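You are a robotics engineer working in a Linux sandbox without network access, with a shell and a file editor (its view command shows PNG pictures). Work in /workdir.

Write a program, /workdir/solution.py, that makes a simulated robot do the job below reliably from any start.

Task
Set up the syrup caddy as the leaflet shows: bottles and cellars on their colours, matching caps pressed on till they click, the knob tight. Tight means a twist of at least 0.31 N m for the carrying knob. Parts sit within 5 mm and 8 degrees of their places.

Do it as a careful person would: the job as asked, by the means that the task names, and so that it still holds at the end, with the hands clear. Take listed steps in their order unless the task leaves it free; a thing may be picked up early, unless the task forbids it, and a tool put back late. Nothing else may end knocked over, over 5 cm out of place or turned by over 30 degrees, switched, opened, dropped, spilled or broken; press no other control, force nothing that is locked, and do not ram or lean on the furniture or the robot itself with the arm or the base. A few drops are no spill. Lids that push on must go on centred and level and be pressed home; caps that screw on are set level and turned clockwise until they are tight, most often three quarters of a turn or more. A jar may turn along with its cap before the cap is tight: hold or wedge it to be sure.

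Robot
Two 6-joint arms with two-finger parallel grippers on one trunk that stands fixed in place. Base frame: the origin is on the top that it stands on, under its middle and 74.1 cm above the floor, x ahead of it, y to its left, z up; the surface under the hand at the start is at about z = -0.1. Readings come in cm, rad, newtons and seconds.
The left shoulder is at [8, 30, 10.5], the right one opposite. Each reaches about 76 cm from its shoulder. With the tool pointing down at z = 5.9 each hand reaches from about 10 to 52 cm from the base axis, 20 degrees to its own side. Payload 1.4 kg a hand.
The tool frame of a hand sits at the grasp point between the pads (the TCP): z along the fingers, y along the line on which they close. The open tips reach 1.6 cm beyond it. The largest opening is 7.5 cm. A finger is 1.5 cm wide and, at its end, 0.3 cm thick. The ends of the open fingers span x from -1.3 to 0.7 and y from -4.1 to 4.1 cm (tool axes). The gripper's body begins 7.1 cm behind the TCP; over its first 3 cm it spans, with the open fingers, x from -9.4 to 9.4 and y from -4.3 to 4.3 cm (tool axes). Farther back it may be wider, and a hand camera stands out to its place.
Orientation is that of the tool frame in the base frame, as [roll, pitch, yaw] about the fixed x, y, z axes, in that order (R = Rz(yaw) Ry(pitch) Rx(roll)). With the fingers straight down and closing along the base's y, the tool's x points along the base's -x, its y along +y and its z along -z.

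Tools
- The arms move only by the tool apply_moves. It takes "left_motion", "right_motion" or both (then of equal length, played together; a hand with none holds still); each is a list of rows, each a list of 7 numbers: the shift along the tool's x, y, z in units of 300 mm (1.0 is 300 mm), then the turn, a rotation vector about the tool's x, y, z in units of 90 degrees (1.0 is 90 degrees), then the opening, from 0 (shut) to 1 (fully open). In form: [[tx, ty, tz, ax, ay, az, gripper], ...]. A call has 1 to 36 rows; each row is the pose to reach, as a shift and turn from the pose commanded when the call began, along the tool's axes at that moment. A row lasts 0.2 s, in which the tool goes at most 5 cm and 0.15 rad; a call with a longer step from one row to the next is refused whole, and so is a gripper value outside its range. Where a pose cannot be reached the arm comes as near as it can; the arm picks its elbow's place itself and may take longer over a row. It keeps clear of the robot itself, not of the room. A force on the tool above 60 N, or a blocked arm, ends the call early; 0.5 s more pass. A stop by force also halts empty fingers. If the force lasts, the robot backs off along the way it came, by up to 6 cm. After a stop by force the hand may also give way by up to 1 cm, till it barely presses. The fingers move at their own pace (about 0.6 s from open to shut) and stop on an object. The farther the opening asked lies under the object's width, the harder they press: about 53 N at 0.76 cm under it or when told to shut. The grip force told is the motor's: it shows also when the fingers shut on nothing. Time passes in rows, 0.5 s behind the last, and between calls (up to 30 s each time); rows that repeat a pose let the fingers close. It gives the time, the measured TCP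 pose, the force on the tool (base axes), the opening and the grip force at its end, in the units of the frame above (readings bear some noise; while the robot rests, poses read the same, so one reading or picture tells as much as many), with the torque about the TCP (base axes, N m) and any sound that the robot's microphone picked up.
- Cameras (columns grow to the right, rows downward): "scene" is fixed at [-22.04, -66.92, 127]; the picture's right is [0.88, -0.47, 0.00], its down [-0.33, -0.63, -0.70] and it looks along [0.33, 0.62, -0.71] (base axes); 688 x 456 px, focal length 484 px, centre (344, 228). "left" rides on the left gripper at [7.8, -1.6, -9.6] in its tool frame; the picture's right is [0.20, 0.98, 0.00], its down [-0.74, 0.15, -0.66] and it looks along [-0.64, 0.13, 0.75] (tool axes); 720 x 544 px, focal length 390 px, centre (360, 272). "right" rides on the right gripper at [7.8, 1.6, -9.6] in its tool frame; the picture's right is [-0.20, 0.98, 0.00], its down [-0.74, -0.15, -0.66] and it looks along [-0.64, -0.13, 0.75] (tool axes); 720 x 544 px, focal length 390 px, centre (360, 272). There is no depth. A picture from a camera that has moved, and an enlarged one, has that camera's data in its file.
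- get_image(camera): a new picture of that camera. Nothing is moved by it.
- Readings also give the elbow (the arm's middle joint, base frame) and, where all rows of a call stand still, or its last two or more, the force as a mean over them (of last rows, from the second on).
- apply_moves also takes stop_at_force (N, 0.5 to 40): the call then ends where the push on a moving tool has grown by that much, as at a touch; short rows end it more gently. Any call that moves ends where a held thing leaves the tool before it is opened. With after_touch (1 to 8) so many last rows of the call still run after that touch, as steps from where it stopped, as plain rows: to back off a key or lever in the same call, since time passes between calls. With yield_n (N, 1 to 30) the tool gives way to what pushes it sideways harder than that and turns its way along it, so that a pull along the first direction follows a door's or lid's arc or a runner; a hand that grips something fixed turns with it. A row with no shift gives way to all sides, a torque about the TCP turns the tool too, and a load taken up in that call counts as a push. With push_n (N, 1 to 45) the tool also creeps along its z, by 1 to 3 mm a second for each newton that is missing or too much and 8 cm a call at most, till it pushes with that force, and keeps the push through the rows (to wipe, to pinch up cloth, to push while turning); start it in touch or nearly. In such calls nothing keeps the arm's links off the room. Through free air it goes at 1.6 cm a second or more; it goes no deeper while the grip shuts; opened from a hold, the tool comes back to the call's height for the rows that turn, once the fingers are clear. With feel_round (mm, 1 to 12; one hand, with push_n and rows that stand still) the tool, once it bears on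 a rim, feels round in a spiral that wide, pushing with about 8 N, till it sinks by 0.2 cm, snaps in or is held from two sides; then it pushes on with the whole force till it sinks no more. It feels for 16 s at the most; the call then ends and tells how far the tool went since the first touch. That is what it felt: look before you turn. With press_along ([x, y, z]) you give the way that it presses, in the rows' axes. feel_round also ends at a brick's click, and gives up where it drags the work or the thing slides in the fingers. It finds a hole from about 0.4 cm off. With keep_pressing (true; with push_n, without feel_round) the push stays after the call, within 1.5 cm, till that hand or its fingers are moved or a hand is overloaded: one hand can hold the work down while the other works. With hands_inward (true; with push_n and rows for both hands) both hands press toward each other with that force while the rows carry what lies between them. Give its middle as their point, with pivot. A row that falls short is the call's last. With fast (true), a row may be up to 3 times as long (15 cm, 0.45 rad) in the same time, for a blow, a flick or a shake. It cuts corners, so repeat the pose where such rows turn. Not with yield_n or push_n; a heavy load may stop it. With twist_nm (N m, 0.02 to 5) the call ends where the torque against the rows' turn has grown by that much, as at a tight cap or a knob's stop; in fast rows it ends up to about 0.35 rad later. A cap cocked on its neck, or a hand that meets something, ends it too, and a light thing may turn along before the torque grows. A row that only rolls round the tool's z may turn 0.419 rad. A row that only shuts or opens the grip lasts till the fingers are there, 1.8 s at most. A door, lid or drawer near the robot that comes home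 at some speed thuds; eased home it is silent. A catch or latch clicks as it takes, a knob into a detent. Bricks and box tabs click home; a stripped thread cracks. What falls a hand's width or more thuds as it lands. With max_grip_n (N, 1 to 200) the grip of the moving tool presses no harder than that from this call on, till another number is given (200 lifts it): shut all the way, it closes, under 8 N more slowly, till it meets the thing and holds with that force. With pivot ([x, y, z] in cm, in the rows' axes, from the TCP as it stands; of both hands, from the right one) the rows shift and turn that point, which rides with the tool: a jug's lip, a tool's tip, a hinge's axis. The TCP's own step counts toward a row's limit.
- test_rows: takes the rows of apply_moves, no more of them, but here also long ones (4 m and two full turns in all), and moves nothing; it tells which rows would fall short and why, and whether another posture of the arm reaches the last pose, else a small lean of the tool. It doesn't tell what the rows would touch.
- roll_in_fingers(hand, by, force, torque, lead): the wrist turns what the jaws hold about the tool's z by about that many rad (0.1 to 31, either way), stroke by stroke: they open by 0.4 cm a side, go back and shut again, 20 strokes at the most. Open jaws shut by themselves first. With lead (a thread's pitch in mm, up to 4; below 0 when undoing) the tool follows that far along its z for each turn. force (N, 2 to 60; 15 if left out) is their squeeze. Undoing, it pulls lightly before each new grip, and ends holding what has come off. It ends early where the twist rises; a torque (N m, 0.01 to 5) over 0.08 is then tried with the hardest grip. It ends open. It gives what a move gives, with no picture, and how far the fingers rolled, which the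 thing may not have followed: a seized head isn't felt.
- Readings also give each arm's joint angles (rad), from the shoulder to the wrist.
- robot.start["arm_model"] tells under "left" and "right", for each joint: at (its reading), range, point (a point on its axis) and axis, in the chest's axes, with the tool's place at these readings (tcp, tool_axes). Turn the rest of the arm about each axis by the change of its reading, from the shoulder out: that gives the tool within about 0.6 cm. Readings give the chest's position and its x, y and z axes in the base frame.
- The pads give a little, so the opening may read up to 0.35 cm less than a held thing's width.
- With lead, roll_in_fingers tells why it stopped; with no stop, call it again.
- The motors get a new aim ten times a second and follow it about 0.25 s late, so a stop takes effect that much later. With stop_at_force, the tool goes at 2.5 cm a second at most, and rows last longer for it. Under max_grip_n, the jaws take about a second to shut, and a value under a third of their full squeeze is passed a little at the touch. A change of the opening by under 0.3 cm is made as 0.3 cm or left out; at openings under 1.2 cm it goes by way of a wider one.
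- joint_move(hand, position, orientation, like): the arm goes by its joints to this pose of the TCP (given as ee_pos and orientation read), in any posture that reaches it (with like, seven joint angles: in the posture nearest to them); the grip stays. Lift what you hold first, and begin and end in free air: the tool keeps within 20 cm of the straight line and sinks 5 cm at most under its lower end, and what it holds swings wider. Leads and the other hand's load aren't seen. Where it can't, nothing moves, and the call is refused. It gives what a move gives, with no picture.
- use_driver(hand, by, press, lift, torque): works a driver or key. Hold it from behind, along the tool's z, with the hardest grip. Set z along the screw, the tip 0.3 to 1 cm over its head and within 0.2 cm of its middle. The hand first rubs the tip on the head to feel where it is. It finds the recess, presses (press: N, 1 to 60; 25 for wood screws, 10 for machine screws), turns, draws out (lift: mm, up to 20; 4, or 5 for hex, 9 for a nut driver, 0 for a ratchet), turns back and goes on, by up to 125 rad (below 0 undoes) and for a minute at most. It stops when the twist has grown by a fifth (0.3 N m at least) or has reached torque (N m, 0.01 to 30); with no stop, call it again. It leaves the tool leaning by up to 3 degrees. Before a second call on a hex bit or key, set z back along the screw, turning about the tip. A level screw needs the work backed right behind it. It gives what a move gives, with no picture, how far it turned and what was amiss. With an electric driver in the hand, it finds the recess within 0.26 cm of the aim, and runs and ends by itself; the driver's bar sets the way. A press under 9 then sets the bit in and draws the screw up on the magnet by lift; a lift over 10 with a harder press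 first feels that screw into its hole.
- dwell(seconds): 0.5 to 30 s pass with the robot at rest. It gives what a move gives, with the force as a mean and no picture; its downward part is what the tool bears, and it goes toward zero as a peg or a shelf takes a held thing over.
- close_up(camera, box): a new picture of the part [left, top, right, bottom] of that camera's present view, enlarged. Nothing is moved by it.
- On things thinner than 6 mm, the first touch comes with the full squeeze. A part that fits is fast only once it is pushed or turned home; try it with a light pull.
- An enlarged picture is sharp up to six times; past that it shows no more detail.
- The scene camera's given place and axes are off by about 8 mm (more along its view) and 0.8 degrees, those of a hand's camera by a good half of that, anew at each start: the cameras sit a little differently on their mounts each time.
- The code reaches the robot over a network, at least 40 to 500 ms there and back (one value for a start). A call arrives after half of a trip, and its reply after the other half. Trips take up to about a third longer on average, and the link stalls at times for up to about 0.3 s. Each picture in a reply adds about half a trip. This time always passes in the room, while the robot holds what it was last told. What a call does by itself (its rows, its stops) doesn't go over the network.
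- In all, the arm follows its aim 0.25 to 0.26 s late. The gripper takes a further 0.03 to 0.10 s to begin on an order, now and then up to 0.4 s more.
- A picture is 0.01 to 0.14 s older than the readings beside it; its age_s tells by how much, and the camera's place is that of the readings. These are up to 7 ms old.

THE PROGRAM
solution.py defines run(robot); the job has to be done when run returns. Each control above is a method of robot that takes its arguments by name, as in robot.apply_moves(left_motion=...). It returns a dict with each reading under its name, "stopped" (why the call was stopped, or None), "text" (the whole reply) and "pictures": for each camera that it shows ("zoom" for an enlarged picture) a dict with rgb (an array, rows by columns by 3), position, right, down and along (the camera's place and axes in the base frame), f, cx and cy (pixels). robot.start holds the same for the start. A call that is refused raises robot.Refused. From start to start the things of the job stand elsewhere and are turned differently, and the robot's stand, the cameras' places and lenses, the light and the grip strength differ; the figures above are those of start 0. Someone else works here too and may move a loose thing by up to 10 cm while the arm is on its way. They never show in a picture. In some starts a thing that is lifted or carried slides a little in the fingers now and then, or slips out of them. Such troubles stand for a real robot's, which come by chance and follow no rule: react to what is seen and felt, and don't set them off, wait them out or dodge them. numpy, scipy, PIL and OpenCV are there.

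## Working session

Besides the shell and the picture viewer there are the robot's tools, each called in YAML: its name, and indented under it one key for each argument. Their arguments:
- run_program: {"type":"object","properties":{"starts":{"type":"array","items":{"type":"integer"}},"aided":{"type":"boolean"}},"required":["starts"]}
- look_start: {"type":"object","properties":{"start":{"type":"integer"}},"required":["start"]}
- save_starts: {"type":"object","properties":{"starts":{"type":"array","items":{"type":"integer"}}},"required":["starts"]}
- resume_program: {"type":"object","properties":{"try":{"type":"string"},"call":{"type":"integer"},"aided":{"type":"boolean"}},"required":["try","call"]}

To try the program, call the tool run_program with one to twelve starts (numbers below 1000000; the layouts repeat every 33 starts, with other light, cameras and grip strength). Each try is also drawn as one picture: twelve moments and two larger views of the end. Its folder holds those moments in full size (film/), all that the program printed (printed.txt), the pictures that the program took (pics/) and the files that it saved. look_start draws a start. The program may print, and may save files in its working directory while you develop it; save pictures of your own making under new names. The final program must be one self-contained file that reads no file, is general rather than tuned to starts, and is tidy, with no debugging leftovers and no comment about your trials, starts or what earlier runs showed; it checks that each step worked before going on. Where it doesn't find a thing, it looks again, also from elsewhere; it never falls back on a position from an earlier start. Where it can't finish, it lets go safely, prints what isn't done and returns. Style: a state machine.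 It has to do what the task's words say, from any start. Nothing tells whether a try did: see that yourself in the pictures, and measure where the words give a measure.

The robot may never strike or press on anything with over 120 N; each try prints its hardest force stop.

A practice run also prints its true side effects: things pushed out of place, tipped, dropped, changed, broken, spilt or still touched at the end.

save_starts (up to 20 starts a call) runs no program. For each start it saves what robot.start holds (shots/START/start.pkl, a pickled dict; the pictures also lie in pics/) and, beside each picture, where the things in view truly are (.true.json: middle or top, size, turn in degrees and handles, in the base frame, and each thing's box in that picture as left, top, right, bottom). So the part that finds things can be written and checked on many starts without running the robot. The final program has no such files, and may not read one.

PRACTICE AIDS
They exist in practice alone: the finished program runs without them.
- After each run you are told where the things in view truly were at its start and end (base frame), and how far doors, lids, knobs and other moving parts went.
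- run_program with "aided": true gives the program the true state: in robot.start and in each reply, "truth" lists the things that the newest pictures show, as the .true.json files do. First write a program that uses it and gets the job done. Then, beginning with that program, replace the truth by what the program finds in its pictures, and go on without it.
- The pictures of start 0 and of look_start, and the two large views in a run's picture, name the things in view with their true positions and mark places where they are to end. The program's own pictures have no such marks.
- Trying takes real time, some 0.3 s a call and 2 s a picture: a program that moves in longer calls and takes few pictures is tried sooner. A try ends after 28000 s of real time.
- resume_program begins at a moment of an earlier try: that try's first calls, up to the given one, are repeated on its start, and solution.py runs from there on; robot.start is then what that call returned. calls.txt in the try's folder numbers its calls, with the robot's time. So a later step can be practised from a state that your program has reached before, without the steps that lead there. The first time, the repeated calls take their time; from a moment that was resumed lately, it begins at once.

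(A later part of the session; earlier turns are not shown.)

```bash
cd /workdir/dev; ls -la; wc -l p*.py; cat p7_job.py
```

```text
total 272
drwxr-xr-x 3 agent agent  4096 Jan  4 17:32 .
drwxr-xr-x 8 agent agent  4096 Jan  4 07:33 ..
-rw-r--r-- 1 agent agent  1558 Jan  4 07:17 build.py
-rw-r--r-- 1 agent agent   321 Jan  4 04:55 common.py
-rw-r--r-- 1 agent agent  4580 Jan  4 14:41 devtools.py
-rw-r--r-- 1 agent agent   387 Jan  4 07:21 ed.py
-rw-r--r-- 1 agent agent    95 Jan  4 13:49 env.sh
-rw-r--r-- 1 agent agent   803 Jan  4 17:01 judge.py
-rw-r--r-- 1 agent agent  3240 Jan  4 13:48 mock.py
-rw-r--r-- 1 agent agent   705 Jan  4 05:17 mont.py
drwxr-xr-x 2 agent agent  4096 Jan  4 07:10 old
-rw-r--r-- 1 agent agent  7166 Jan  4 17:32 p0_geom.py
-rw-r--r-- 1 agent agent 15128 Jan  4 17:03 p1_shapes.py
-rw-r--r-- 1 agent agent  9592 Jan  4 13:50 p2_vision.py
-rw-r--r-- 1 agent agent  9540 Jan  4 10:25 p3_calib.py
-rw-r--r-- 1 agent agent 21293 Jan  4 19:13 p4_scene.py
-rw-r--r-- 1 agent agent  6775 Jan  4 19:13 p5_arm.py
-rw-r--r-- 1 agent agent 27176 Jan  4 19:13 p6_plan.py
-rw-r--r-- 1 agent agent 24889 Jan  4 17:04 p7_job.py
-rw-r--r-- 1 agent agent   465 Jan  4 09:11 rt.py
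-rw-r--r-- 1 agent agent  4802 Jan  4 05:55 shapecal.py
-rw-r--r-- 1 agent agent   375 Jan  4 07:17 show.py
-rw-r--r-- 1 agent agent  1121 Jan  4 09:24 summ.py
-rw-r--r-- 1 agent agent   502 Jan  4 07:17 t1.py
-rw-r--r-- 1 agent agent   803 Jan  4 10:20 t10.py
-rw-r--r-- 1 agent agent   642 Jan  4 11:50 t11.py
-rw-r--r-- 1 agent agent  1802 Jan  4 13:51 t2.py
-rw-r--r-- 1 agent agent  1723 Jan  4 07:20 t3.py
-rw-r--r-- 1 agent agent  2042 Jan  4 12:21 t4.py
-rw-r--r-- 1 agent agent  1090 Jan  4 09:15 t5.py
-rw-r--r-- 1 agent agent   620 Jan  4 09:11 t6.py
-rw-r--r-- 1 agent agent   587 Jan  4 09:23 t7.py
-rw-r--r-- 1 agent agent   377 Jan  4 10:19 t8.py
-rw-r--r-- 1 agent agent   728 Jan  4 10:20 t9.py
-rwxr-xr-x 1 agent agent   373 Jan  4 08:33 tr.sh
-rw-r--r-- 1 agent agent  1246 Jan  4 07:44 x1.py
-rw-r--r-- 1 agent agent  1465 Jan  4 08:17 x2.py
-rw-r--r-- 1 agent agent  1449 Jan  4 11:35 x3.py
-rw-r--r-- 1 agent agent  1061 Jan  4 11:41 x4.py
-rw-r--r-- 1 agent agent  1001 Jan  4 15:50 x_topple.py
   185 p0_geom.py
   290 p1_shapes.py
   176 p2_vision.py
   191 p3_calib.py
   373 p4_scene.py
   138 p5_arm.py
   439 p6_plan.py
   491 p7_job.py
  2283 total
from p6_plan import *  # DEV


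# ----------------------------------------------------------------- the job

class Job:
    """A state machine: each state is a method that returns the next state."""

    GRIP, HARDEST = 30.0, 200.0     # limits of the grip, N
    PATIENCE = 9                    # setbacks that one part may cause
    TABLE = np.array([(x, y, 4.5) for x in np.arange(10, 60, 3) for y in np.arange(-60, 57, 3)])

    def __init__(self, robot):
        self.robot, self.scene = robot, Scene(robot.start)
        self.arms = [Arm(robot, hand, self.scene.calibration.models[hand]) for hand in HANDS]
        self.planner = Planner(self.scene, self.arms, robot.start)
        self.calibrated = []                    # the arms whose errors are known
        self.shots = []                         # shots of the table that have yet to be searched
        self.step, self.grasp = None, None
        self.spot = None                        # where the part in hand can be set down
        self.target = None                      # the tool's pose with that part seated
        self.idle_twists = [0.08]               # what the twist reads while the knob turns freely
        self.setbacks = collections.Counter()

    def work(self, state):
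        while state:
            checkpoint(self, state.__name__)  # DEV
            if STOP in (state.__name__, self.step and self.step.name): return  # DEV
            try:
                state = state()
            except (Trouble, self.robot.Refused) as trouble:
                print("%s: %s" % (state.__name__, trouble))
                trace("TROUBLE", state.__name__, trouble, self.step and true_of(self.step.name))  # DEV
                self.setbacks[self.step] += 1
                if self.grasp and not isinstance(trouble, Moved):
                    self.planner.failed[self.step.name].append(self.grasp)
                state = self.recover if self.setbacks[self.step] < self.PATIENCE + 3 else self.report

    @property
    def thing(self):
        return self.scene.things[self.step.name]

    @property
    def arm(self):
        return self.grasp.arm

    def seat(self, step):
        return self.scene.things[step.mate].pose @ step.seat

    def undone(self):
        things = self.scene.things
        return [step for step in STEPS if not things[step.name].placed or step.finish and not things[step.name].fastened]

    def take_turn(self, arm):
        """Give the room to this arm."""
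        for other in self.arms:
            if other is not arm or arm.astray:
                self.planner.park(other)
        return arm

    # ----- finding things

    def begin(self):
        """Raise the hands over all that stands on the table, and draw them back."""
        for arm in self.arms:
            raised = shift(*arm.chain.foot) @ turn(2, arm.aim[0]) @ shift(25, 0, 23) @ hand_turn(0, 25 * DEG)
            posture = arm.chain.solve(raised)
            arm.move([posture, posture * (0, 1, 1, 1, 1, 1)], 4.0)
            arm.restate_aim()
            self.planner.park(arm)
        return self.calibrate

    def scan(self, arm, centre, width, shots):
        """One more shot of the table round a point, of the part that the shots have shown least."""
        weights = np.exp(-0.5 * (((self.TABLE[:, :2] - centre) / width) ** 2).sum(1))
        for shot in shots:
            weights *= 1 - 0.6 * self.planner.sight(arm, shot.camera()[None], self.TABLE, 27)[0]
        wanted = weights > 0.02 * weights.max()
        return self.planner.look(self.take_turn(arm), self.TABLE[wanted], weights[wanted], 27, shots[-3:])

    def view(self, arm, things, distance, earlier):
        """A shot of these things, from another side than the earlier shots."""
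        points = np.vstack([apply(thing.pose, np.vstack(thing.shape.edges)[::3, :3]) for thing in things])
        return self.planner.look(self.take_turn(arm), points, np.ones(len(points)), distance, earlier)

    def calibrate(self):
        """An arm finds the caddy's base and views it from several sides, which shows the arm's errors."""
        caddy, arm = self.scene.caddy, self.arms[len(self.calibrated)]
        shots, sighted = [], 0
        while sighted < 5:
            if len(shots) > 14:
                raise Trouble("the caddy's base was not found")
            if caddy.mark and (sighted == len(shots) or len(shots) % 2):
                shots.append(self.view(arm, [caddy], 26, shots))
            else:
                shots.append(self.scan(arm, caddy.pose[:2, 3] if caddy.mark else (30, 0), (8, 11), shots))
            sighted += self.scene.sight_caddy(shots[-1])
        tray = []
        for _ in range(5):
            tray.append(self.scan(arm, caddy.pose[:2, 3] + (7, 25 * np.sign(arm.chain.foot[1])), (10, 8), tray))
        self.shots += shots + tray
        self.calibrated.append(arm)
        return self.survey if self.calibrated == self.arms else self.calibrate

    def look_round(self, centre, width):
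        """Three more shots round a point, by the nearest empty hand."""
        arm = min(self.arms, key=lambda arm: np.linalg.norm(arm.chain.foot[:2] - centre) + 45 * bool(arm.load))
        for _ in range(3):
            self.shots.append(self.scan(arm, centre, width, self.shots))
            self.scene.observe(self.shots[-1])

    def haunt(self, thing, afield):
        """Where to look for a thing: where it was last, or else where the others of its tray have stood."""
        if thing.last_seen is not None and not afield:
            return tuple(thing.last_seen[:2, 3])
        company = [other.pose[:2, 3] for other in self.scene.resting() if other.rim == thing.rim]
        return tuple(np.mean(self.planner.footprints.get(thing.rim) or company or [self.scene.caddy.pose[:2, 3]], 0))

    def search(self):
        """Search the shots for all that is not known; look again, and farther afield, for the rest."""
        scene = self.scene
        for shot in self.shots:
            if not shot.sightings:
                scene.observe(shot)
        for radius, width in ((0, 6), (14, 9), (20, 13), (30, 20), (30, None)):
            if self.shots and scene.adrift:
                scene.find_assembly(self.shots)
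            if self.shots:
                scene.search_table(scene.missing(), self.shots)
            for thing in scene.missing():
                if thing.last_seen is not None or radius >= 20:
                    scene.find_toppled(thing, self.shots, self.haunt(thing, False), radius)
            centres = {self.haunt(thing, radius == 20) for thing in scene.missing()}
            centres |= {tuple(scene.caddy.pose[:2, 3])} if scene.adrift else set()
            if not centres or width is None:
                break
            for centre in centres:
                self.look_round(centre, width)
        self.shots = []
        for thing in scene.things.values():  # DEV
            if thing.last_seen is not None or not self.step: trace("  at", thing.name, thing.mark and np.r_[thing.pose[:3, 3], yaw_of(thing.pose) / DEG], true_of(thing.name))  # DEV
        self.planner.fence()
        if scene.adrift:
            raise Trouble("the caddy was not found again")

    def survey(self):
        self.search()
        return self.line_up if self.grasp and self.arm.load else self.next_step

    # ----- moving a part to its seat

    def next_step(self):
        """Keep to the leaflet's order; among parts of one kind, take the one that has caused the least trouble."""
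        kinds = itertools.groupby(self.undone(), key=lambda step: step.name.split()[-1])
        self.step, self.grasp = next((min(steps, key=self.setbacks.__getitem__) for _, steps in kinds), None), None
        return self.pick if self.step else self.finish

    def holds(self):
        return -0.4 < self.arm.width() - self.grasp.width < 0.1 and self.arm.width() > 0.12

    def aim_at_part(self):
        """Look at the part to be taken; gives its pose."""
        shot = self.arm.shoot()
        fits = self.scene.observe(shot)
        trace("hover", self.thing in fits and (fits[self.thing].seen, float(fits[self.thing].quality)), small_vector(shot.slip))  # DEV
        if not self.scene.review(fits, self.thing):
            raise Moved("things are not where they were")
        return shot.correction() @ self.thing.pose

    def pick(self):
        """Look at the part from above, take it and lift it."""
        thing = self.thing
        if not thing.mark:
            raise Trouble("the %s was not found" % thing.name)
        grasp = self.grasp = self.planner.plan(self.step, thing)
        trace("grasp", grasp.note, grasp.relay is not None and grasp.relay[:2, 3])  # DEV
        arm = self.take_turn(grasp.arm)
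        arm.opening = grasp.width + SLACK
        T = thing.pose @ grasp.taking
        heights = np.linspace(max(grasp.clear, 13 - T[2, 3]), grasp.clear, 8)
        postures = arm.model.joints_for(shift(z=heights) @ T)
        k = np.argmax(np.r_[arm.model.room(postures[:-1]) > 0.03, True])
        self.planner.travel(arm, postures[k])
        pose, height = self.aim_at_part(), heights[k]
        if height > grasp.clear + 1.5:
            arm.move(arm.line(pose @ grasp.taking, height, grasp.clear), 1.5)
            pose, height = self.aim_at_part(), grasp.clear
        T = pose @ grasp.taking
        arm.move(arm.line(T, height, 0), 1.5)
        arm.settle(T, PAD, 0.2, 2)
        arm.news = ""
        arm.grip(grasp.width, self.GRIP)
        trace("gripped", arm.width(), grasp.width, arm.reply[arm.hand + "_grasp_force"], arm.miss(T, PAD))  # DEV
        if not self.holds():
            thing.lose(pose)
            raise Trouble("the fingers did not get the %s" % thing.name)
        if thing.placed:
            self.target = shift(z=self.seat(self.step)[2, 3] - thing.pose[2, 3]) @ T
            return self.fastening()
        thing.mark, thing.held = None, True
        arm.load, arm.load_pose = thing, inverse(arm.tool()) @ pose
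        self.spot = pose if grasp.relay is None else grasp.relay @ grasp.setting @ inverse(grasp.taking)
        stop = self.planner.rise(arm, 11, 2.0)
        if stop:
            raise Trouble(stop)
        return self.line_up if grasp.relay is None else self.set_down

    def aim_at_seat(self):
        """Look at the part in the fingers and at its seat; gives the tool's pose with the part seated."""
        arm, thing = self.arm, self.thing
        shot = arm.shoot()
        fit = self.scene.find_load(shot, thing, arm.load_pose)
        if not self.holds() or fit and fit.quality < 0.25:
            raise Trouble("the %s does not sit in the fingers as it should" % thing.name)
        if fit:
            arm.load_pose = arm.model.eye() @ fit.pose
        in_view = inverse(arm.model.eye()) @ arm.load_pose
        if not self.scene.review(self.scene.follow(shot, [(thing.shape, in_view, 0.1)])):
            raise Moved("the caddy is not where it was")
        arm.load_pose = arm.model.eye() @ in_view
        return shot.correction() @ self.seated_tool()

    def seated_tool(self):
        return self.seat(self.step) @ self.grasp.setting @ inverse(self.grasp.taking) @ inverse(self.arm.load_pose)

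    def line_up(self):
        """Carry the part over its seat and bring it in line by sight."""
        arm, hover = self.arm, shift(z=self.step.mouth + HOVER)
        self.take_turn(arm)
        self.planner.travel(arm, arm.model.joints_for(hover @ self.seated_tool()))
        self.target = self.aim_at_seat()
        arm.settle(hover @ self.target, arm.load_pose[:3, 3], 0.1, 2)
        self.target = self.aim_at_seat()
        return self.insert

    def dab(self, seated, point):
        """Dab the part down lightly, along a spiral if need be, till this point of it has passed the gate.

        Gives the shift on the level at which it did, and by how much the joints trail their aim there."""
        arm, step = self.arm, self.step
        for k in range(8 + 6 * min(self.setbacks[step], 3)):
            aside = shift(*0.8 * step.play * np.sqrt(k) * np.array([np.cos(2.4 * k), np.sin(2.4 * k)]))
            T = aside @ seated
            arm.settle(shift(z=step.gate + 0.35) @ T, point, step.play / 2, 3)
            before = arm.miss(seated, point)  # DEV
            lag = arm.lag()
            arm.move(arm.line(T, step.gate + 0.35, step.gate - 0.6) + lag, 0.25)
            trace("peck", k, aside[:2, 3], before - UP * step.gate, arm.miss(seated, point) - UP * step.gate, arm.force())  # DEV
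            if arm.miss(T, point)[2] < step.gate - 0.3:
                return aside, lag
        raise Trouble("the %s does not go in" % step.name)

    def corner_first(self):
        """Put one corner of the sign into the slot, slide it to the slot's end and stand the sign upright there."""
        arm, step = self.arm, self.step

        def leaning(side, lean, inward):
            corner = self.target @ arm.load_pose @ shift(x=side * self.thing.shape.high[0])
            return corner @ shift(x=-side * inward) @ turn(1, side * lean) @ inverse(corner) @ self.target

        def ease(side):
            q = arm.line(leaning(side, SIGN_LEAN, 0.0), step.gate + 1, step.gate - 0.6)
            return min(self.planner.clearance(arm, q, self.grasp.width).min(), 20 * arm.model.room(q).min())

        side = max((-1, 1), key=ease)
        trace("corner", side, ease(1), ease(-1))  # DEV
        aside, lag = self.dab(leaning(side, SIGN_LEAN, 0.5), apply(arm.load_pose, (side * self.thing.shape.high[0], 0, 0)))
        poses = leaning(side, SIGN_LEAN * np.array([1, 0.5, 0, 0]), np.array([-0.45, -0.45, -0.45, 0]))
        arm.move(arm.model.joints_for(shift(z=step.gate - 0.6) @ aside @ poses) + lag, 0.4)
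        trace("stood", arm.miss(self.target, arm.load_pose[:3, 3]) - UP * step.gate, arm.force())  # DEV
        return aside, lag

    def insert(self):
        """Get the part through its gate and lower it."""
        arm, step, foot = self.arm, self.step, self.arm.load_pose[:3, 3]
        aside, lag = self.corner_first() if step.name == "sign" else self.dab(self.target, foot)
        self.target = aside @ self.target
        arm.move(arm.line(self.target, step.gate - 0.6, self.grasp.slide) + lag, 0.8)
        trace("down", self.grasp.slide, arm.miss(self.target, foot), arm.force())  # DEV
        height = max(arm.miss(self.target, foot)[2], 0.0)
        if height > min(self.grasp.slide + 1.8, step.gate - 0.6) and not step.finish:
            raise Trouble("the %s jams on its way in" % step.name)
        self.thing.rests_at(shift(z=height * bool(step.finish)) @ self.seat(step), 0.1, 1.5, (0.1, 0.7))
        self.thing.placed, self.thing.fastened, arm.load = True, False, None
        return self.fastening()

    def fastening(self):
        return {"screw": self.screw, "press": self.press, None: self.release}[self.step.finish]

    def arc(self, start, end, height):
        """The joint angles that turn the knob clockwise between two angles, so far over its seat."""
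        axis = shift(*apply(self.target, PAD))
        turns = turn(2, -np.linspace(start, end, 9))
        return self.arm.model.joints_for(shift(z=height) @ axis @ turns @ inverse(axis) @ self.target)

    def slacken(self, height):
        """Stop twisting and pressing the knob; gives the angle that the hand has got to."""
        angle = -yaw_of(self.arm.tool() @ inverse(self.target))
        self.arm.move(self.arc(angle, angle, height), 1.0)
        return angle

    def centre_on_knob(self):
        """The caddy may creep while the knob is turned: keep the axis of the strokes on the knob."""
        shot, knob = self.arm.shoot(), self.thing
        fit = self.scene.match(shot, knob, knob.pose, spread((0.5, 0.5, 0.15), 0.7), 1.0)
        if fit and fit.quality > Scene.GOOD:
            place = apply(shot.camera() @ fit.pose @ self.grasp.taking, PAD)[:2]
            trace("centre", fit.seen, float(fit.quality), place - apply(self.target, PAD)[:2], place - apply(self.arm.tool(), PAD)[:2], (shot.camera() @ fit.pose - knob.pose)[2, 3], true_of("caddy"))  # DEV
            self.target = shift(*place - apply(self.target, PAD)[:2]) @ self.target
            self.scene.unsettle(motion=shift(*place - knob.pose[:2, 3]))
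        else: trace("centre failed", fit and (fit.seen, fit.quality))  # DEV

    def regrip(self, angle, height, look=True):
        """Let go of the knob, turn the hand back from this angle and take hold again with the hardest grip."""
        self.arm.open(self.grasp.width + SLACK)
        self.arm.move(self.arc(angle, 0, height), 4.0)
        if look:
            self.centre_on_knob()
            self.arm.move(self.arc(0, 0, height), 1.0)
        self.arm.grip(self.grasp.width, self.HARDEST)
        if not self.holds():
            self.scene.adrift = True
            raise Trouble("the fingers did not get the knob")

    def twist(self):
        """The twist on the knob, without what the joints' friction adds to it."""
        return self.arm.twist() - np.median(self.idle_twists)

    def screw(self):
        """Run the knob down its thread, stroke by stroke, and feel for the moment when it bears on the spacer."""
        arm, knob = self.arm, self.thing
        height = knob.pose[2, 3] - self.seat(self.step)[2, 3]
        arm.grip(self.grasp.width, self.HARDEST)
        for stroke in range(48):
            angles, push = (np.linspace(0, STROKE, 2), 2.0) if height > 0.22 else (np.linspace(0, STROKE, 5), 5.0)
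            for start, end in zip(angles, angles[1:]):
                arm.move(arm.pressing(self.arc(start, end, height), push), 3.5)
                trace("stroke", self.twist() < 0.17, height, arm.miss(self.target, PAD), arm.twist(), arm.force(), arm.width())  # DEV
                if self.twist() > 0.17:
                    self.regrip(self.slacken(height), height)
                    return self.tighten
                self.idle_twists.append(arm.twist())
            height = max(height - THREAD_PITCH * STROKE / (2 * np.pi), 0.0)
            knob.rests_at(shift(z=height) @ self.seat(self.step), 0.1, 1.5, (0.1, 0.7))
            self.regrip(STROKE, height, look=stroke % 3 == 0)
        raise Trouble("the knob does not get tight")

    def wrench(self, height, push):
        """Turn the knob on in small steps, pressing it down so hard; gives the twist that it took."""
        arm, twists, angles = self.arm, [0.0], np.linspace(0, STROKE, 21)
        for start, end in zip(angles, angles[1:]):
            arm.move(arm.pressing(self.arc(start, end, height), push), 0.5)
            twists.append(self.twist())
            trace("tighten", end / DEG, twists[-1], arm.miss(self.target, PAD), arm.force(), arm.lag()[3:] / DEG, arm.width())  # DEV
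            stalls = len(twists) > 6 and sum(twists[-3:]) < sum(twists[-6:-3]) + 0.15
            slides = arm.miss(self.target, PAD)[2] < height - 0.6 - 0.022 * push
            if np.mean(twists[-2:]) > TIGHT + 0.18 or stalls or slides:
                break
        return np.convolve(twists, (0.5, 0.5)).max()

    def tighten(self):
        """Tighten the knob. If the caddy turns along with it, press the caddy harder onto the table."""
        height, best = self.thing.pose[2, 3] - self.seat(self.step)[2, 3], 0.0
        for push in (13, 25, 37, 3):
            best = max(best, self.wrench(height, push))
            angle = self.slacken(height)
            if best > TIGHT + 0.15:
                break
            self.regrip(angle, height)
            if best < 0.12:
                return self.screw
        self.scene.adrift = True
        if best < TIGHT + 0.07:
            raise Trouble("the knob took only %.2f N m" % best)
        print("The knob is tight: %.2f N m." % best)
        self.thing.fastened = True
        return self.release

    def bear_down(self, T):
        """Press straight down at this pose, harder and harder; True once the cap has clicked."""
        arm, posture = self.arm, self.arm.model.joints_for(T)
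        for force in (12, 20, 27, 34, 42, 49):
            stop = arm.play(arm.rows(arm.pressing([posture], force), 0.5))
            trace("press", force, arm.miss(T, PAD), small_vector(arm.tool() @ inverse(T))[3:] / DEG, arm.force(), arm.width())  # DEV
            if arm.clicked():
                break
            if stop:
                raise Trouble(stop)
        arm.play(arm.rows([posture], 1.0))
        return arm.clicked()

    def press(self):
        """Press the cap home as it is held or, if the pads slide, with the fingertips on its top."""
        arm, cap = self.arm, self.thing
        arm.grip(self.grasp.width, self.HARDEST)
        cap.fastened = self.bear_down(self.target)
        if not cap.fastened:
            on_top = shift(z=1.75 - apply(self.grasp.taking, PAD)[2]) @ self.target @ shift(z=PAD[2] - FINGER[0][0])
            arm.open(self.grasp.width + SLACK)
            arm.move(arm.line(on_top, 0.8, 0.8), 1.0)
            arm.open(2.2)
            arm.settle(shift(z=0.3) @ on_top, PAD, 0.1, 2)
            cap.fastened = self.bear_down(on_top)
            self.planner.rise(arm, 0.8)
        if not cap.fastened:
            cap.placed = self.setbacks[self.step] % 2 == 0  # by turns: press it again, or take it off and start anew
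            raise Trouble("the %s did not click" % cap.name)
        cap.rests_at(self.seat(self.step), 0.1, 1.5, (0.1, 0.7))
        return self.release

    def let_go(self):
        arm = self.arm
        arm.open(self.grasp.width + SLACK)
        over_post = np.linalg.norm((arm.tool() - self.scene.caddy.pose)[:2, 3]) < 2.5
        self.planner.rise(arm, max(self.grasp.clear, POST_TOP + 4.5 - arm.tool()[2, 3] if over_post else 0))

    def release(self):
        self.let_go()
        self.scene.unsettle()
        if self.scene.adrift:
            self.search()
        return self.check

    def check(self):
        """See that the part sits on its seat, from another side if need be."""
        thing, shots, qualities = self.thing, [self.arm.shoot()], []
        while True:
            fits = self.scene.follow(shots[-1])
            offset = inverse(self.seat(self.step)) @ thing.pose
            trace("check", thing in fits and (fits[thing].seen, float(fits[thing].quality)), offset[:3, 3], lean_of(offset) / DEG, true_of(thing.name), true_of("caddy"))  # DEV
            if not self.scene.review(fits):
                raise Moved("the caddy is not where it was")
            qualities += [fits[thing].quality] if thing in fits else []
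            shown = max(qualities, default=0.4) > (Scene.GOOD if len(shots) < 4 else 0.35)
            if shown and np.linalg.norm(offset[:3, 3]) < 0.45 and lean_of(offset) < 7 * DEG:
                return self.next_step
            if len(shots) == 4:
                thing.lose(thing.pose)
                raise Trouble("the %s is not on its seat" % thing.name)
            shots.append(self.view(self.arm, [thing], 16, shots))

    # ----- setbacks and the end

    def set_down(self):
        """Stand the part in the fingers on a free spot."""
        arm, thing = self.take_turn(self.arm), self.thing
        T = self.spot @ inverse(arm.load_pose)
        self.planner.travel(arm, arm.line(T, 3, 0)[0])
        arm.move(arm.line(T, 3, -0.2), 0.6)
        thing.rests_at(self.spot if self.grasp.relay is None else self.grasp.relay, 0.5, 3, (0.15, 1.0))
        self.let_go()
        return self.next_step if self.setbacks[self.step] < self.PATIENCE else self.finish

    def recover(self):
        """Get the hand clear, see whether it still holds its part, and go on from there."""
        weary = self.setbacks[self.step] >= self.PATIENCE
        if self.grasp:
            arm = self.arm
            if arm.load and (arm.dropped() or not self.holds()):
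                arm.load.lose(arm.tool() @ arm.load_pose)
                arm.load = None
            if arm.load:
                self.planner.rise(arm, max(POST_TOP + 4.5 - (arm.tool() @ arm.load_pose)[2, 3], 1.0))
            else:
                self.let_go()
                self.grasp = None
        if self.grasp and (weary or self.setbacks[self.step] % 3 == 0):
            return self.set_down
        if weary:
            return self.finish
        self.scene.adrift |= bool(self.grasp) and self.setbacks[self.step] % 3 == 2
        return self.survey if self.calibrated == self.arms else self.calibrate

    def finish(self):
        """Take the hands away."""
        self.grasp = None
        for arm in self.arms:
            self.planner.park(arm)
        return self.report

    def report(self):
        for step in self.undone():
            state = "is not fastened" if self.scene.things[step.name].placed else "is not in its place"
            print("Not done: the %s %s." % (step.name, state))
        if not self.undone():
            print("The caddy is set up.")


def run(robot):
    job = Job(robot)
    job.work(job.begin)
```

```bash
cd /workdir/dev; cat p4_scene.py
```

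```text
from p3_calib import *  # DEV


# --------------------------------------------------------------- the scene

class Thing:
    """One part of the caddy. Its landmark is None while it is held or not found."""

    def __init__(self, name, shape, rest=TRAY_FLOOR, unevenness=(0.03, 0.15)):
        self.name, self.shape, self.rest, self.unevenness = name, shape, rest, unevenness
        self.rim = TRAY_RIMS[not name.endswith(("cap", "bottle", "cellar"))]
        self.parts = [self]                         # the things that it is made of
        self.mark, self.held = None, False
        self.last_seen = None                       # where it was when it got lost
        self.placed, self.fastened = False, False   # on the caddy; screwed tight or clicked home there

    @property
    def pose(self):
        return self.mark.pose

    def rests_at(self, pose, shifted, turned, unevenness=None):
        """From now on it is expected at the pose, give or take so many cm and degrees on the level."""
        height, lean = unevenness or self.unevenness
        self.mark = Landmark(pose, level_spread(pose, (shifted, shifted, height), (lean, lean, turned)))
        self.held = False

    def toppled(self):
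        return lean_of(self.pose) > 45 * DEG

    def lying(self, lean=90):
        """Its pose when it has toppled so far, with its middle over the origin."""
        T = turn(0, lean * DEG) @ shift(*-self.shape.middle)
        return shift(z=-apply(T, self.shape.corners)[:, 2].min()) @ T

    def lose(self, pose):
        self.mark, self.held, self.placed, self.last_seen = None, False, False, pose


def make_things():
    """The caddy's base, its plate and the other parts, the easiest to tell apart first."""
    return ([Thing("caddy", caddy_shape(), BASE_HEIGHT, (0.02, 0.05)),
             Thing("guide plate", plate_shape(), TRAY_RIBS, (0.25, 2.0))]
            + [Thing(colour + " cap", cap_shape(colour)) for colour in PAINT]
            + [Thing(colour + " bottle", bottle_shape(colour)) for colour in PAINT]
            + [Thing("knob", knob_shape()), Thing("sign", sign_shape(), unevenness=(0.05, 2.0)),
               Thing("short spacer", spacer_shape(SHORT_SPACER)), Thing("long spacer", spacer_shape(LONG_SPACER)),
               Thing("black cellar", cellar_shape()), Thing("white cellar", cellar_shape())])


class Chart:
    """What several shots show on level planes over the table."""

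    STEP, CORNER, SIZE = 0.17, np.array([8.0, -66.0]), (330, 750)

    def __init__(self, shots):
        self.shots, self.maps = [(shot, shot.view.free(shot.own_hand())) for shot in shots], {}
        self.xy = np.moveaxis(np.indices(self.SIZE), 0, -1) * self.STEP + self.CORNER

    def blur(self, image, cm):
        return cv2.GaussianBlur(image, (0, 0), cm / self.STEP)

    def ring_response(self, image, r):
        """How well the image's edges run round each point at this radius."""
        dy, dx = np.gradient(self.blur(image, 0.7 * self.STEP), axis=(0, 1))
        power = (dx * dx + dy * dy).sum(-1) + (1.5 + 0.007 * image.sum(-1)) ** 2
        offset = np.arange(-int(r / self.STEP) - 2, int(r / self.STEP) + 3)
        place = offset[None] + 1j * offset[:, None]
        ring = np.exp(-(np.abs(place) - r / self.STEP) ** 2 / 0.8)
        ring = ring / ring.sum() * np.exp(2j * np.angle(place))
        return (cv2.filter2D((dx * dx - dy * dy).sum(-1) / power, -1, ring.real)
                + cv2.filter2D(2 * (dx * dy).sum(-1) / power, -1, ring.imag))

    def response(self, image, paint, r):
        if paint in PAINT:
            return has_paint(image, *PAINT[paint]).astype(np.float32)
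        if paint:
            grey = image.mean(-1)
            return np.clip(3 * (grey - self.blur(grey, 0.6)) / (grey + 30), 0, 1)
        return self.ring_response(image, r)

    def clue_map(self, clue):
        if clue not in self.maps:
            paint, r, z = clue
            total, weights = np.zeros((2,) + self.SIZE, np.float32)
            for shot, free in self.shots:
                camera = shot.camera()
                xy = self.xy + r * unit(camera[:2, 3] - self.xy) if paint and r else self.xy
                unturn = inverse(camera)
                points = xy @ unturn[:3, :2].T + unturn[:3, 2] * z + unturn[:3, 3]
                uv = shot.view.project(points).astype(np.float32)
                pixel = (points * points).sum(-1) / (shot.view.f * max(camera[2, 3] - z, 1.0))
                weight = cv2.remap(free, uv, None, cv2.INTER_LINEAR) * np.minimum(0.15 / pixel, 1) ** 2
                if weight.max() < 0.1:
                    continue
                part = ndimage.find_objects((weight > 0.03).astype(int))[0]
                image = shot.view.sample(uv[part])
                if min(image.shape[:2]) > 8:
                    total[part] += weight[part] * cv2.dilate(self.response(image, paint, r), np.ones((3, 3)))
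                    weights[part] += weight[part]
            mean = total / (weights + 0.15)
            if paint:
                mean = self.blur(mean ** 2, 0.2) - self.blur(mean ** 2, 2.0) if r else self.blur(mean ** 2, 0.7)
            self.maps[clue] = mean
        return self.maps[clue]

    def candidates(self, clues, symmetry, z, taken=(), count=8):
        """The most likely poses of a thing with these clues that stands at this height, outside the taken circles."""
        best, heading = np.full(self.SIZE, -1.0, np.float32), np.zeros(self.SIZE)
        for yaw in np.arange(0, max(symmetry, 0.01), 3 * DEG):
            score = 0
            for (paint, r, height), at in clues:
                row, column = apply(turn(2, yaw), at)[:2] / self.STEP
                score += cv2.warpAffine(self.clue_map((paint, r, round(z + height, 2))),
                                        np.array([[1, 0, -column], [0, 1, -row]]), self.SIZE[::-1])
            heading[score > best], best = yaw, np.maximum(best, score)
        poses = []
        for centre, radius in taken:
            best[np.linalg.norm(self.xy - centre, axis=-1) < radius] = -1
        for _ in range(count):
            k = np.unravel_index(best.argmax(), self.SIZE)
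            if best[k] > 0.12 * len(clues):
                poses.append(shift(*self.xy[k], z) @ turn(2, heading[k]))
            best[np.linalg.norm(self.xy - self.xy[k], axis=-1) < 1.5] = -1
        return poses


class Scene:
    """The things on the table, kept up to date from the shots."""

    GOOD = 0.55     # the share of a shape's edges that has to show

    def __init__(self, start):
        self.calibration = Calibration(start)
        things = make_things()
        self.things = {thing.name: thing for thing in things}
        self.caddy, self.plate = things[:2]
        self.caddy.placed, self.caddy.rim = True, None
        self.adrift = False     # the caddy, with all on it, is not where it was

    def resting(self):
        return [thing for thing in self.things.values() if thing.mark]

    def missing(self):
        return [thing for thing in self.things.values() if not thing.mark and not thing.held]

    def assembly(self):
        return [thing for thing in self.resting() if thing.placed]

    def whole(self):
        """The caddy and all on it, as one thing."""
        shape = Group([(thing.shape, inverse(self.caddy.pose) @ thing.pose) for thing in self.assembly()])
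        whole = Thing("caddy", shape, BASE_HEIGHT, self.caddy.unevenness)
        whole.parts = self.assembly()
        return whole

    def blockers(self, shot, skip=(), extra=()):
        unturn = inverse(shot.camera())
        return [shot.own_hand(), *extra] + [(thing.shape, unturn @ thing.pose, 0.12)
                                            for thing in self.resting() if thing not in skip]

    def unhidden(self, eye, points):
        """Which points are not behind any thing; points within a thing count as its own."""
        clear = np.ones(len(points), bool)
        for thing in self.resting():
            local = apply(inverse(thing.pose), np.vstack([points, eye]))
            clear &= ~thing.shape.hides(local[-1], local[:-1], 0.0) | (thing.shape.distance(local[:-1]) < 0.05)
        return clear

    def match(self, shot, thing, pose, covariance, reach, extra=()):
        """Fit a thing near a pose (in the table's frame); None if too little of it can show there."""
        view, shape = shot.view, thing.shape
        level, pose = inverse(pose) @ shift(*pose[:3, 3]), inverse(shot.camera()) @ pose
        distance = np.linalg.norm(apply(pose, shape.middle))
        if distance > 55 or not view.inside(view.project(apply(pose, shape.corners))).any():
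            return None
        blockers = self.blockers(shot, thing.parts, extra)
        if len(view.outline(shape, pose, blockers)) < 30:
            return None
        step = max(2.0 * distance / view.f, reach / 8)
        yaw = min(3 * np.sqrt(covariance[5, 5]), 0.2) if shape.symmetry else 0
        offsets = level @ grid(step, reach, reach, yaw=yaw, lever=shape.high[:2].max()) @ inverse(level)
        fit = view.locate(shape, pose, blockers, covariance, offsets, step)
        return fit if fit.seen >= 25 else None

    def follow(self, shot, extra=()):
        """Find the caddy and all on it as one body, so that its hidden parts keep up when it has slid; then each."""
        old, whole = self.caddy.pose, self.whole()
        stayed = self.match(shot, whole, old, spread(0.03, 0.1), 0.0, extra)
        slid = self.match(shot, whole, old, spread((0.6, 0.6, 0.05), (0.15, 0.15, 3)), 1.2, extra)
        trace("follow", *[f and (f.seen, round(float(f.quality), 2), to_vector(inverse(old) @ shot.camera() @ f.pose) / np.r_[1, 1, 1, DEG, DEG, DEG]) for f in (stayed, slid)])  # DEV
        if stayed and slid and slid.seen > 100 and slid.quality > max(0.5, stayed.quality):
            motion = upright(shot.camera() @ slid.pose, 0) @ inverse(upright(old, 0))
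            if np.linalg.norm(apply(motion @ old - old, whole.shape.corners), axis=1).max() > 0.3:
                trace("SLID")  # DEV
                self.unsettle(motion=motion)
        return self.observe(shot, self.assembly(), extra)

    def observe(self, shot, things=None, extra=()):
        """Find known things in a shot and learn from them; gives the fits of those that should show."""
        fits, accepted = {}, {}
        for thing in self.resting() if things is None else things:
            doubt = self.calibration.doubt(shot, thing.mark)
            reach = np.clip(2.5 * np.sqrt(doubt[0, 0] + doubt[1, 1]) + 0.2, 0.35, 1.5)
            fit = self.match(shot, thing, thing.pose, doubt + spread((0.15, 0.15, 0.02), 0.15), reach, extra)
            if fit is None:
                continue
            fits[thing] = fit
            if fit.quality > self.GOOD:
                expected = inverse(shot.camera()) @ thing.pose
                moved = np.linalg.norm((inverse(expected) @ fit.pose)[:2, 3]) > 0.2
                if moved and self.calibration.surprise(fit, expected, doubt) > 30:
                    trace("renewed", thing.name, (inverse(expected) @ fit.pose)[:3, 3], fit.quality)  # DEV
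                    if fit.quality < 0.7 or fit.seen < 50:
                        continue
                    thing.rests_at(thing.pose, 0.5, 3)
                accepted[thing.mark] = fit
        self.calibration.add(shot, accepted)
        return fits

    def review(self, fits, wanted=None):
        """Give up the places of things that should show in a shot and do not; True if all is as it was."""
        lost = [thing for thing, fit in fits.items() if not thing.placed
                and (fit.quality < 0.45 if thing is wanted else fit.quality < 0.3 and fit.seen > 60)]
        for thing in lost:
            thing.lose(thing.pose)
        members = [fit for thing, fit in fits.items() if thing.placed]
        seen = sum(fit.seen for fit in members)
        self.adrift |= sum(fit.seen * fit.quality for fit in members) < 0.45 * seen - 15
        trace("review", [(t.name, f.seen, round(float(f.quality), 2)) for t, f in fits.items() if f.quality < 0.6], seen, seen and sum(fit.seen * fit.quality for fit in members) / seen)  # DEV
        return not self.adrift and not lost

    def support(self, thing, pose, shots):
        """How well the shots bear out that the thing is at about this pose, and the pose they give."""
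        height, lean = thing.unevenness
        covariance = level_spread(pose, (0.5, 0.5, height + 0.15), (lean + 0.5, lean + 0.5, 3))
        fits = [(shot, self.match(shot, thing, pose, covariance, 0.6)) for shot in shots]
        fits = [(shot.camera() @ fit.pose, fit) for shot, fit in fits if fit]
        weights = np.array([fit.seen * fit.quality ** 3 for _, fit in fits])
        if weights.sum() < 1:
            return 0.0, pose
        mean = weights @ np.array([to_vector(inverse(pose) @ place) for place, _ in fits]) / weights.sum()
        score = weights.sum() / (sum(fit.seen * fit.quality ** 2 for _, fit in fits) + 10)
        if any(clue[0] in PAINT for clue, _ in thing.shape.clues):
            paint = np.concatenate([fit.paint for _, fit in fits])
            score *= min(1.0, 2.5 * paint.sum() / (len(paint) + 8))
        return score, pose @ from_vector(mean)

    def find(self, thing, chart):
        """Search the chart for a thing; gives its pose or None."""
        taken = [(other.pose[:2, 3], other.shape.high[:2].min() + min(thing.shape.high[1], 1.0))
                 for other in self.resting() if other not in thing.parts]
        shots = [shot for shot, _ in chart.shots]
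        results = [(0.0, None, 0.0)]
        for z in dict.fromkeys([thing.rest] if thing.last_seen is None else [thing.rest, TRAY_FLOOR, 0.0]):
            for pose in chart.candidates(thing.shape.clues, thing.shape.symmetry, z, taken):
                if results[-1][0] < 0.72:
                    results.append((*self.support(thing, pose, shots), z))
        trace("find", thing.name, [(round(float(r[0]), 2), r[1][:2, 3].round(1).tolist()) for r in results[1:]])  # DEV
        score, pose, z = max(results, key=lambda result: result[0])
        if score < self.GOOD:
            return None
        pose = upright(pose, z)
        on_its_head = 180 in thing.shape.leans and self.support(thing, pose @ thing.lying(180), shots)[0] > score
        return None if on_its_head else pose

    def find_toppled(self, thing, shots, centre, radius):
        """Search the last shots for a part that lies within this radius of a point."""
        tiles = [(x, y) for x, y in itertools.product(range(-24, 25, 8), repeat=2) if np.hypot(x, y) < radius]
        fits, results = [], []
        for shot, tile, yaw, lean in itertools.product(shots[-3:], tiles, range(0, 360, 15), thing.shape.leans):
            pose = shift(*np.add(centre, tile), TRAY_FLOOR) @ turn(2, yaw * DEG) @ thing.lying(lean)
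            fit = self.match(shot, thing, pose, level_spread(pose, (9, 9, 0.4), (4, 4, 8)), 4.0)
            if fit:
                fits.append((fit.quality * fit.seen / (fit.seen + 20), shot.camera() @ fit.pose))
        for _, pose in sorted(fits, key=lambda fit: -fit[0])[:15]:
            results.append(self.support(thing, self.support(thing, pose, shots)[1], shots))
        trace("toppled", thing.name, [(round(float(s), 2), p[:3, 3].round(1).tolist(), p[:3, 2].round(1).tolist()) for s, p in sorted(results, key=lambda r: -r[0])[:6]])  # DEV
        score, pose = max(results, key=lambda result: result[0], default=(0.0, None))
        if score > self.GOOD:
            thing.rests_at(self.read_sign(thing, pose, shots) if thing.name == "sign" else pose, 0.4, 4, (0.4, 4))
            for shot in shots:
                self.observe(shot, [thing])

    def read_sign(self, sign, pose, shots):
        """The pose of the lying sign, or that pose end for end: the one that has light gaps between the words."""
        middle, lightness = shift(*sign.shape.middle), np.zeros(2)
        ways = middle @ turn(1, np.array([0, np.pi])) @ inverse(middle)
        for shot in shots:
            fit = self.match(shot, sign, pose, spread(0.3, 3), 0.5)
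            if fit and fit.quality > self.GOOD:
                gaps = apply(fit.pose @ ways, WORD_GAPS)
                shown = np.all([shot.view.visible(points, self.blockers(shot)) for points in gaps], 0)
                lightness += shot.view.sample(shot.view.project(gaps)).mean(2) @ shown
                trace("reads", lightness)  # DEV
        return pose @ ways[lightness.argmax()]

    def sight_caddy(self, shot):
        """Find the bare caddy in one shot, however poorly the arm is known, and learn from it."""
        caddy, view, camera = self.caddy, shot.view, shot.camera()
        best = Fit(None)
        for pose in Chart([shot]).candidates(caddy.shape.clues, 2 * np.pi, BASE_HEIGHT, count=3):
            fit = Fit(inverse(camera) @ pose)
            for reach in (22, 12, 5):
                fit = view.fit(caddy.shape, fit.pose, [shot.own_hand()], spread(3, 8), reach=reach)
            best = fit if fit.seen >= 100 and fit.quality > best.quality else best
        trace("sight caddy", best.quality, best.seen)  # DEV
        if best.quality < 0.65 or lean_of(camera @ best.pose) > 15 * DEG:
            return False
        if not caddy.mark or self.calibration.surprise(best, inverse(camera) @ caddy.pose,
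                                                       self.calibration.doubt(shot, caddy.mark)) > 30:
            trace("new caddy mark", (camera @ best.pose)[:3, 3])  # DEV
            caddy.rests_at(upright(camera @ best.pose, BASE_HEIGHT), 5, 15)
        self.calibration.add(shot, {caddy.mark: best})
        return True

    def find_assembly(self, shots):
        """Search the shots for the caddy with all that is on it."""
        pose = self.find(self.whole(), Chart(shots))
        self.adrift = pose is None
        if not self.adrift:
            trace("assembly", pose[:2, 3], yaw_of(pose) / DEG, true_of("caddy"))  # DEV
            self.unsettle(0.4, 3.0, pose @ inverse(upright(self.caddy.pose, BASE_HEIGHT)))
            for shot in shots:
                self.observe(shot, self.assembly())

    def find_load(self, shot, thing, pose):
        """Fit a held thing that was at this pose in the tool frame; it may have slid or swung between the pads."""
        view, expected = shot.view, inverse(shot.model.eye()) @ pose
        firm = self.match(shot, thing, shot.camera() @ expected, spread(0.1, (0.7, 0.7, 1.5)), 0.4)
        if firm is None:
            return None
        x, _, z = -shot.model.tool(shot.q)[2, :3]
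        pad = inverse(pose) @ shift(*PAD) @ turn(1, np.arctan2(x, z))     # its z points down, the way that things slide
        loose = adjoint(pad) @ spread((0.12, 0.1, 0.8), (0.7, 8.0, 1.5)) @ adjoint(pad).T
        offsets = pad @ grid(0.15, x=0.45, z=1.5, pitch=16 * DEG, lever=thing.shape.reach) @ inverse(pad)
        slid = view.locate(thing.shape, expected, self.blockers(shot), loose, offsets, 0.15)
        trace("in hand", *[(f.seen, round(float(f.quality), 2), to_vector(inverse(expected @ pad) @ f.pose @ pad) / np.r_[1, 1, 1, DEG, DEG, DEG]) for f in (firm, slid)], true_of(thing.name))  # DEV
        return slid if slid.seen > 0.6 * firm.seen and slid.quality > max(firm.quality + 0.08, self.GOOD) else firm

    def brightness(self, thing, shots):
        """How light the near side of a cellar looks."""
        levels = []
        for shot in shots:
            camera = shot.camera()
            bearing = np.arctan2(*(camera[:2, 3] - thing.pose[:2, 3])[::-1])
            side = [(1.55 * np.cos(bearing + a), 1.55 * np.sin(bearing + a), z)
                    for a in (-0.6, -0.3, 0, 0.3, 0.6) for z in (1.5, 2.5, 3.5, 4.5)]
            points = apply(inverse(camera), thing.pose[:3, 3] + side)
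            points = points[shot.view.visible(points, self.blockers(shot, [thing]))]
            if len(points):
                levels.extend(shot.view.sample(shot.view.project(points)[None])[0].mean(1))
        return np.median(levels) if levels else np.nan

    def search_table(self, things, shots):
        """Search the shots for things that are not known, and learn from those that are found."""
        chart, found = Chart(shots), []
        for thing in things:
            pose = self.find(thing, chart)
            if pose is not None:
                thing.rests_at(pose, 0.4, 3, None if thing.last_seen is None else (0.3, thing.unevenness[1] + 0.5))
                found.append(thing)
        dark, light = self.things["black cellar"], self.things["white cellar"]
        if (dark in found or light in found) and all(cellar.mark and not cellar.placed for cellar in (dark, light)):
            if self.brightness(dark, shots) > self.brightness(light, shots):
                dark.mark, light.mark = light.mark, dark.mark
            trace("cellars", [self.brightness(t, shots) for t in (dark, light) if t.mark])  # DEV
        for shot in shots:
            self.observe(shot, found)

    def unsettle(self, shifted=0.12, turned=1.0, motion=np.eye(4)):
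        """The caddy was touched: it and all on it may have moved a little, or by this motion."""
        for thing in self.assembly():
            thing.rests_at(motion @ thing.pose, shifted, turned, None if thing is self.caddy else (0.05, 0.5))
```

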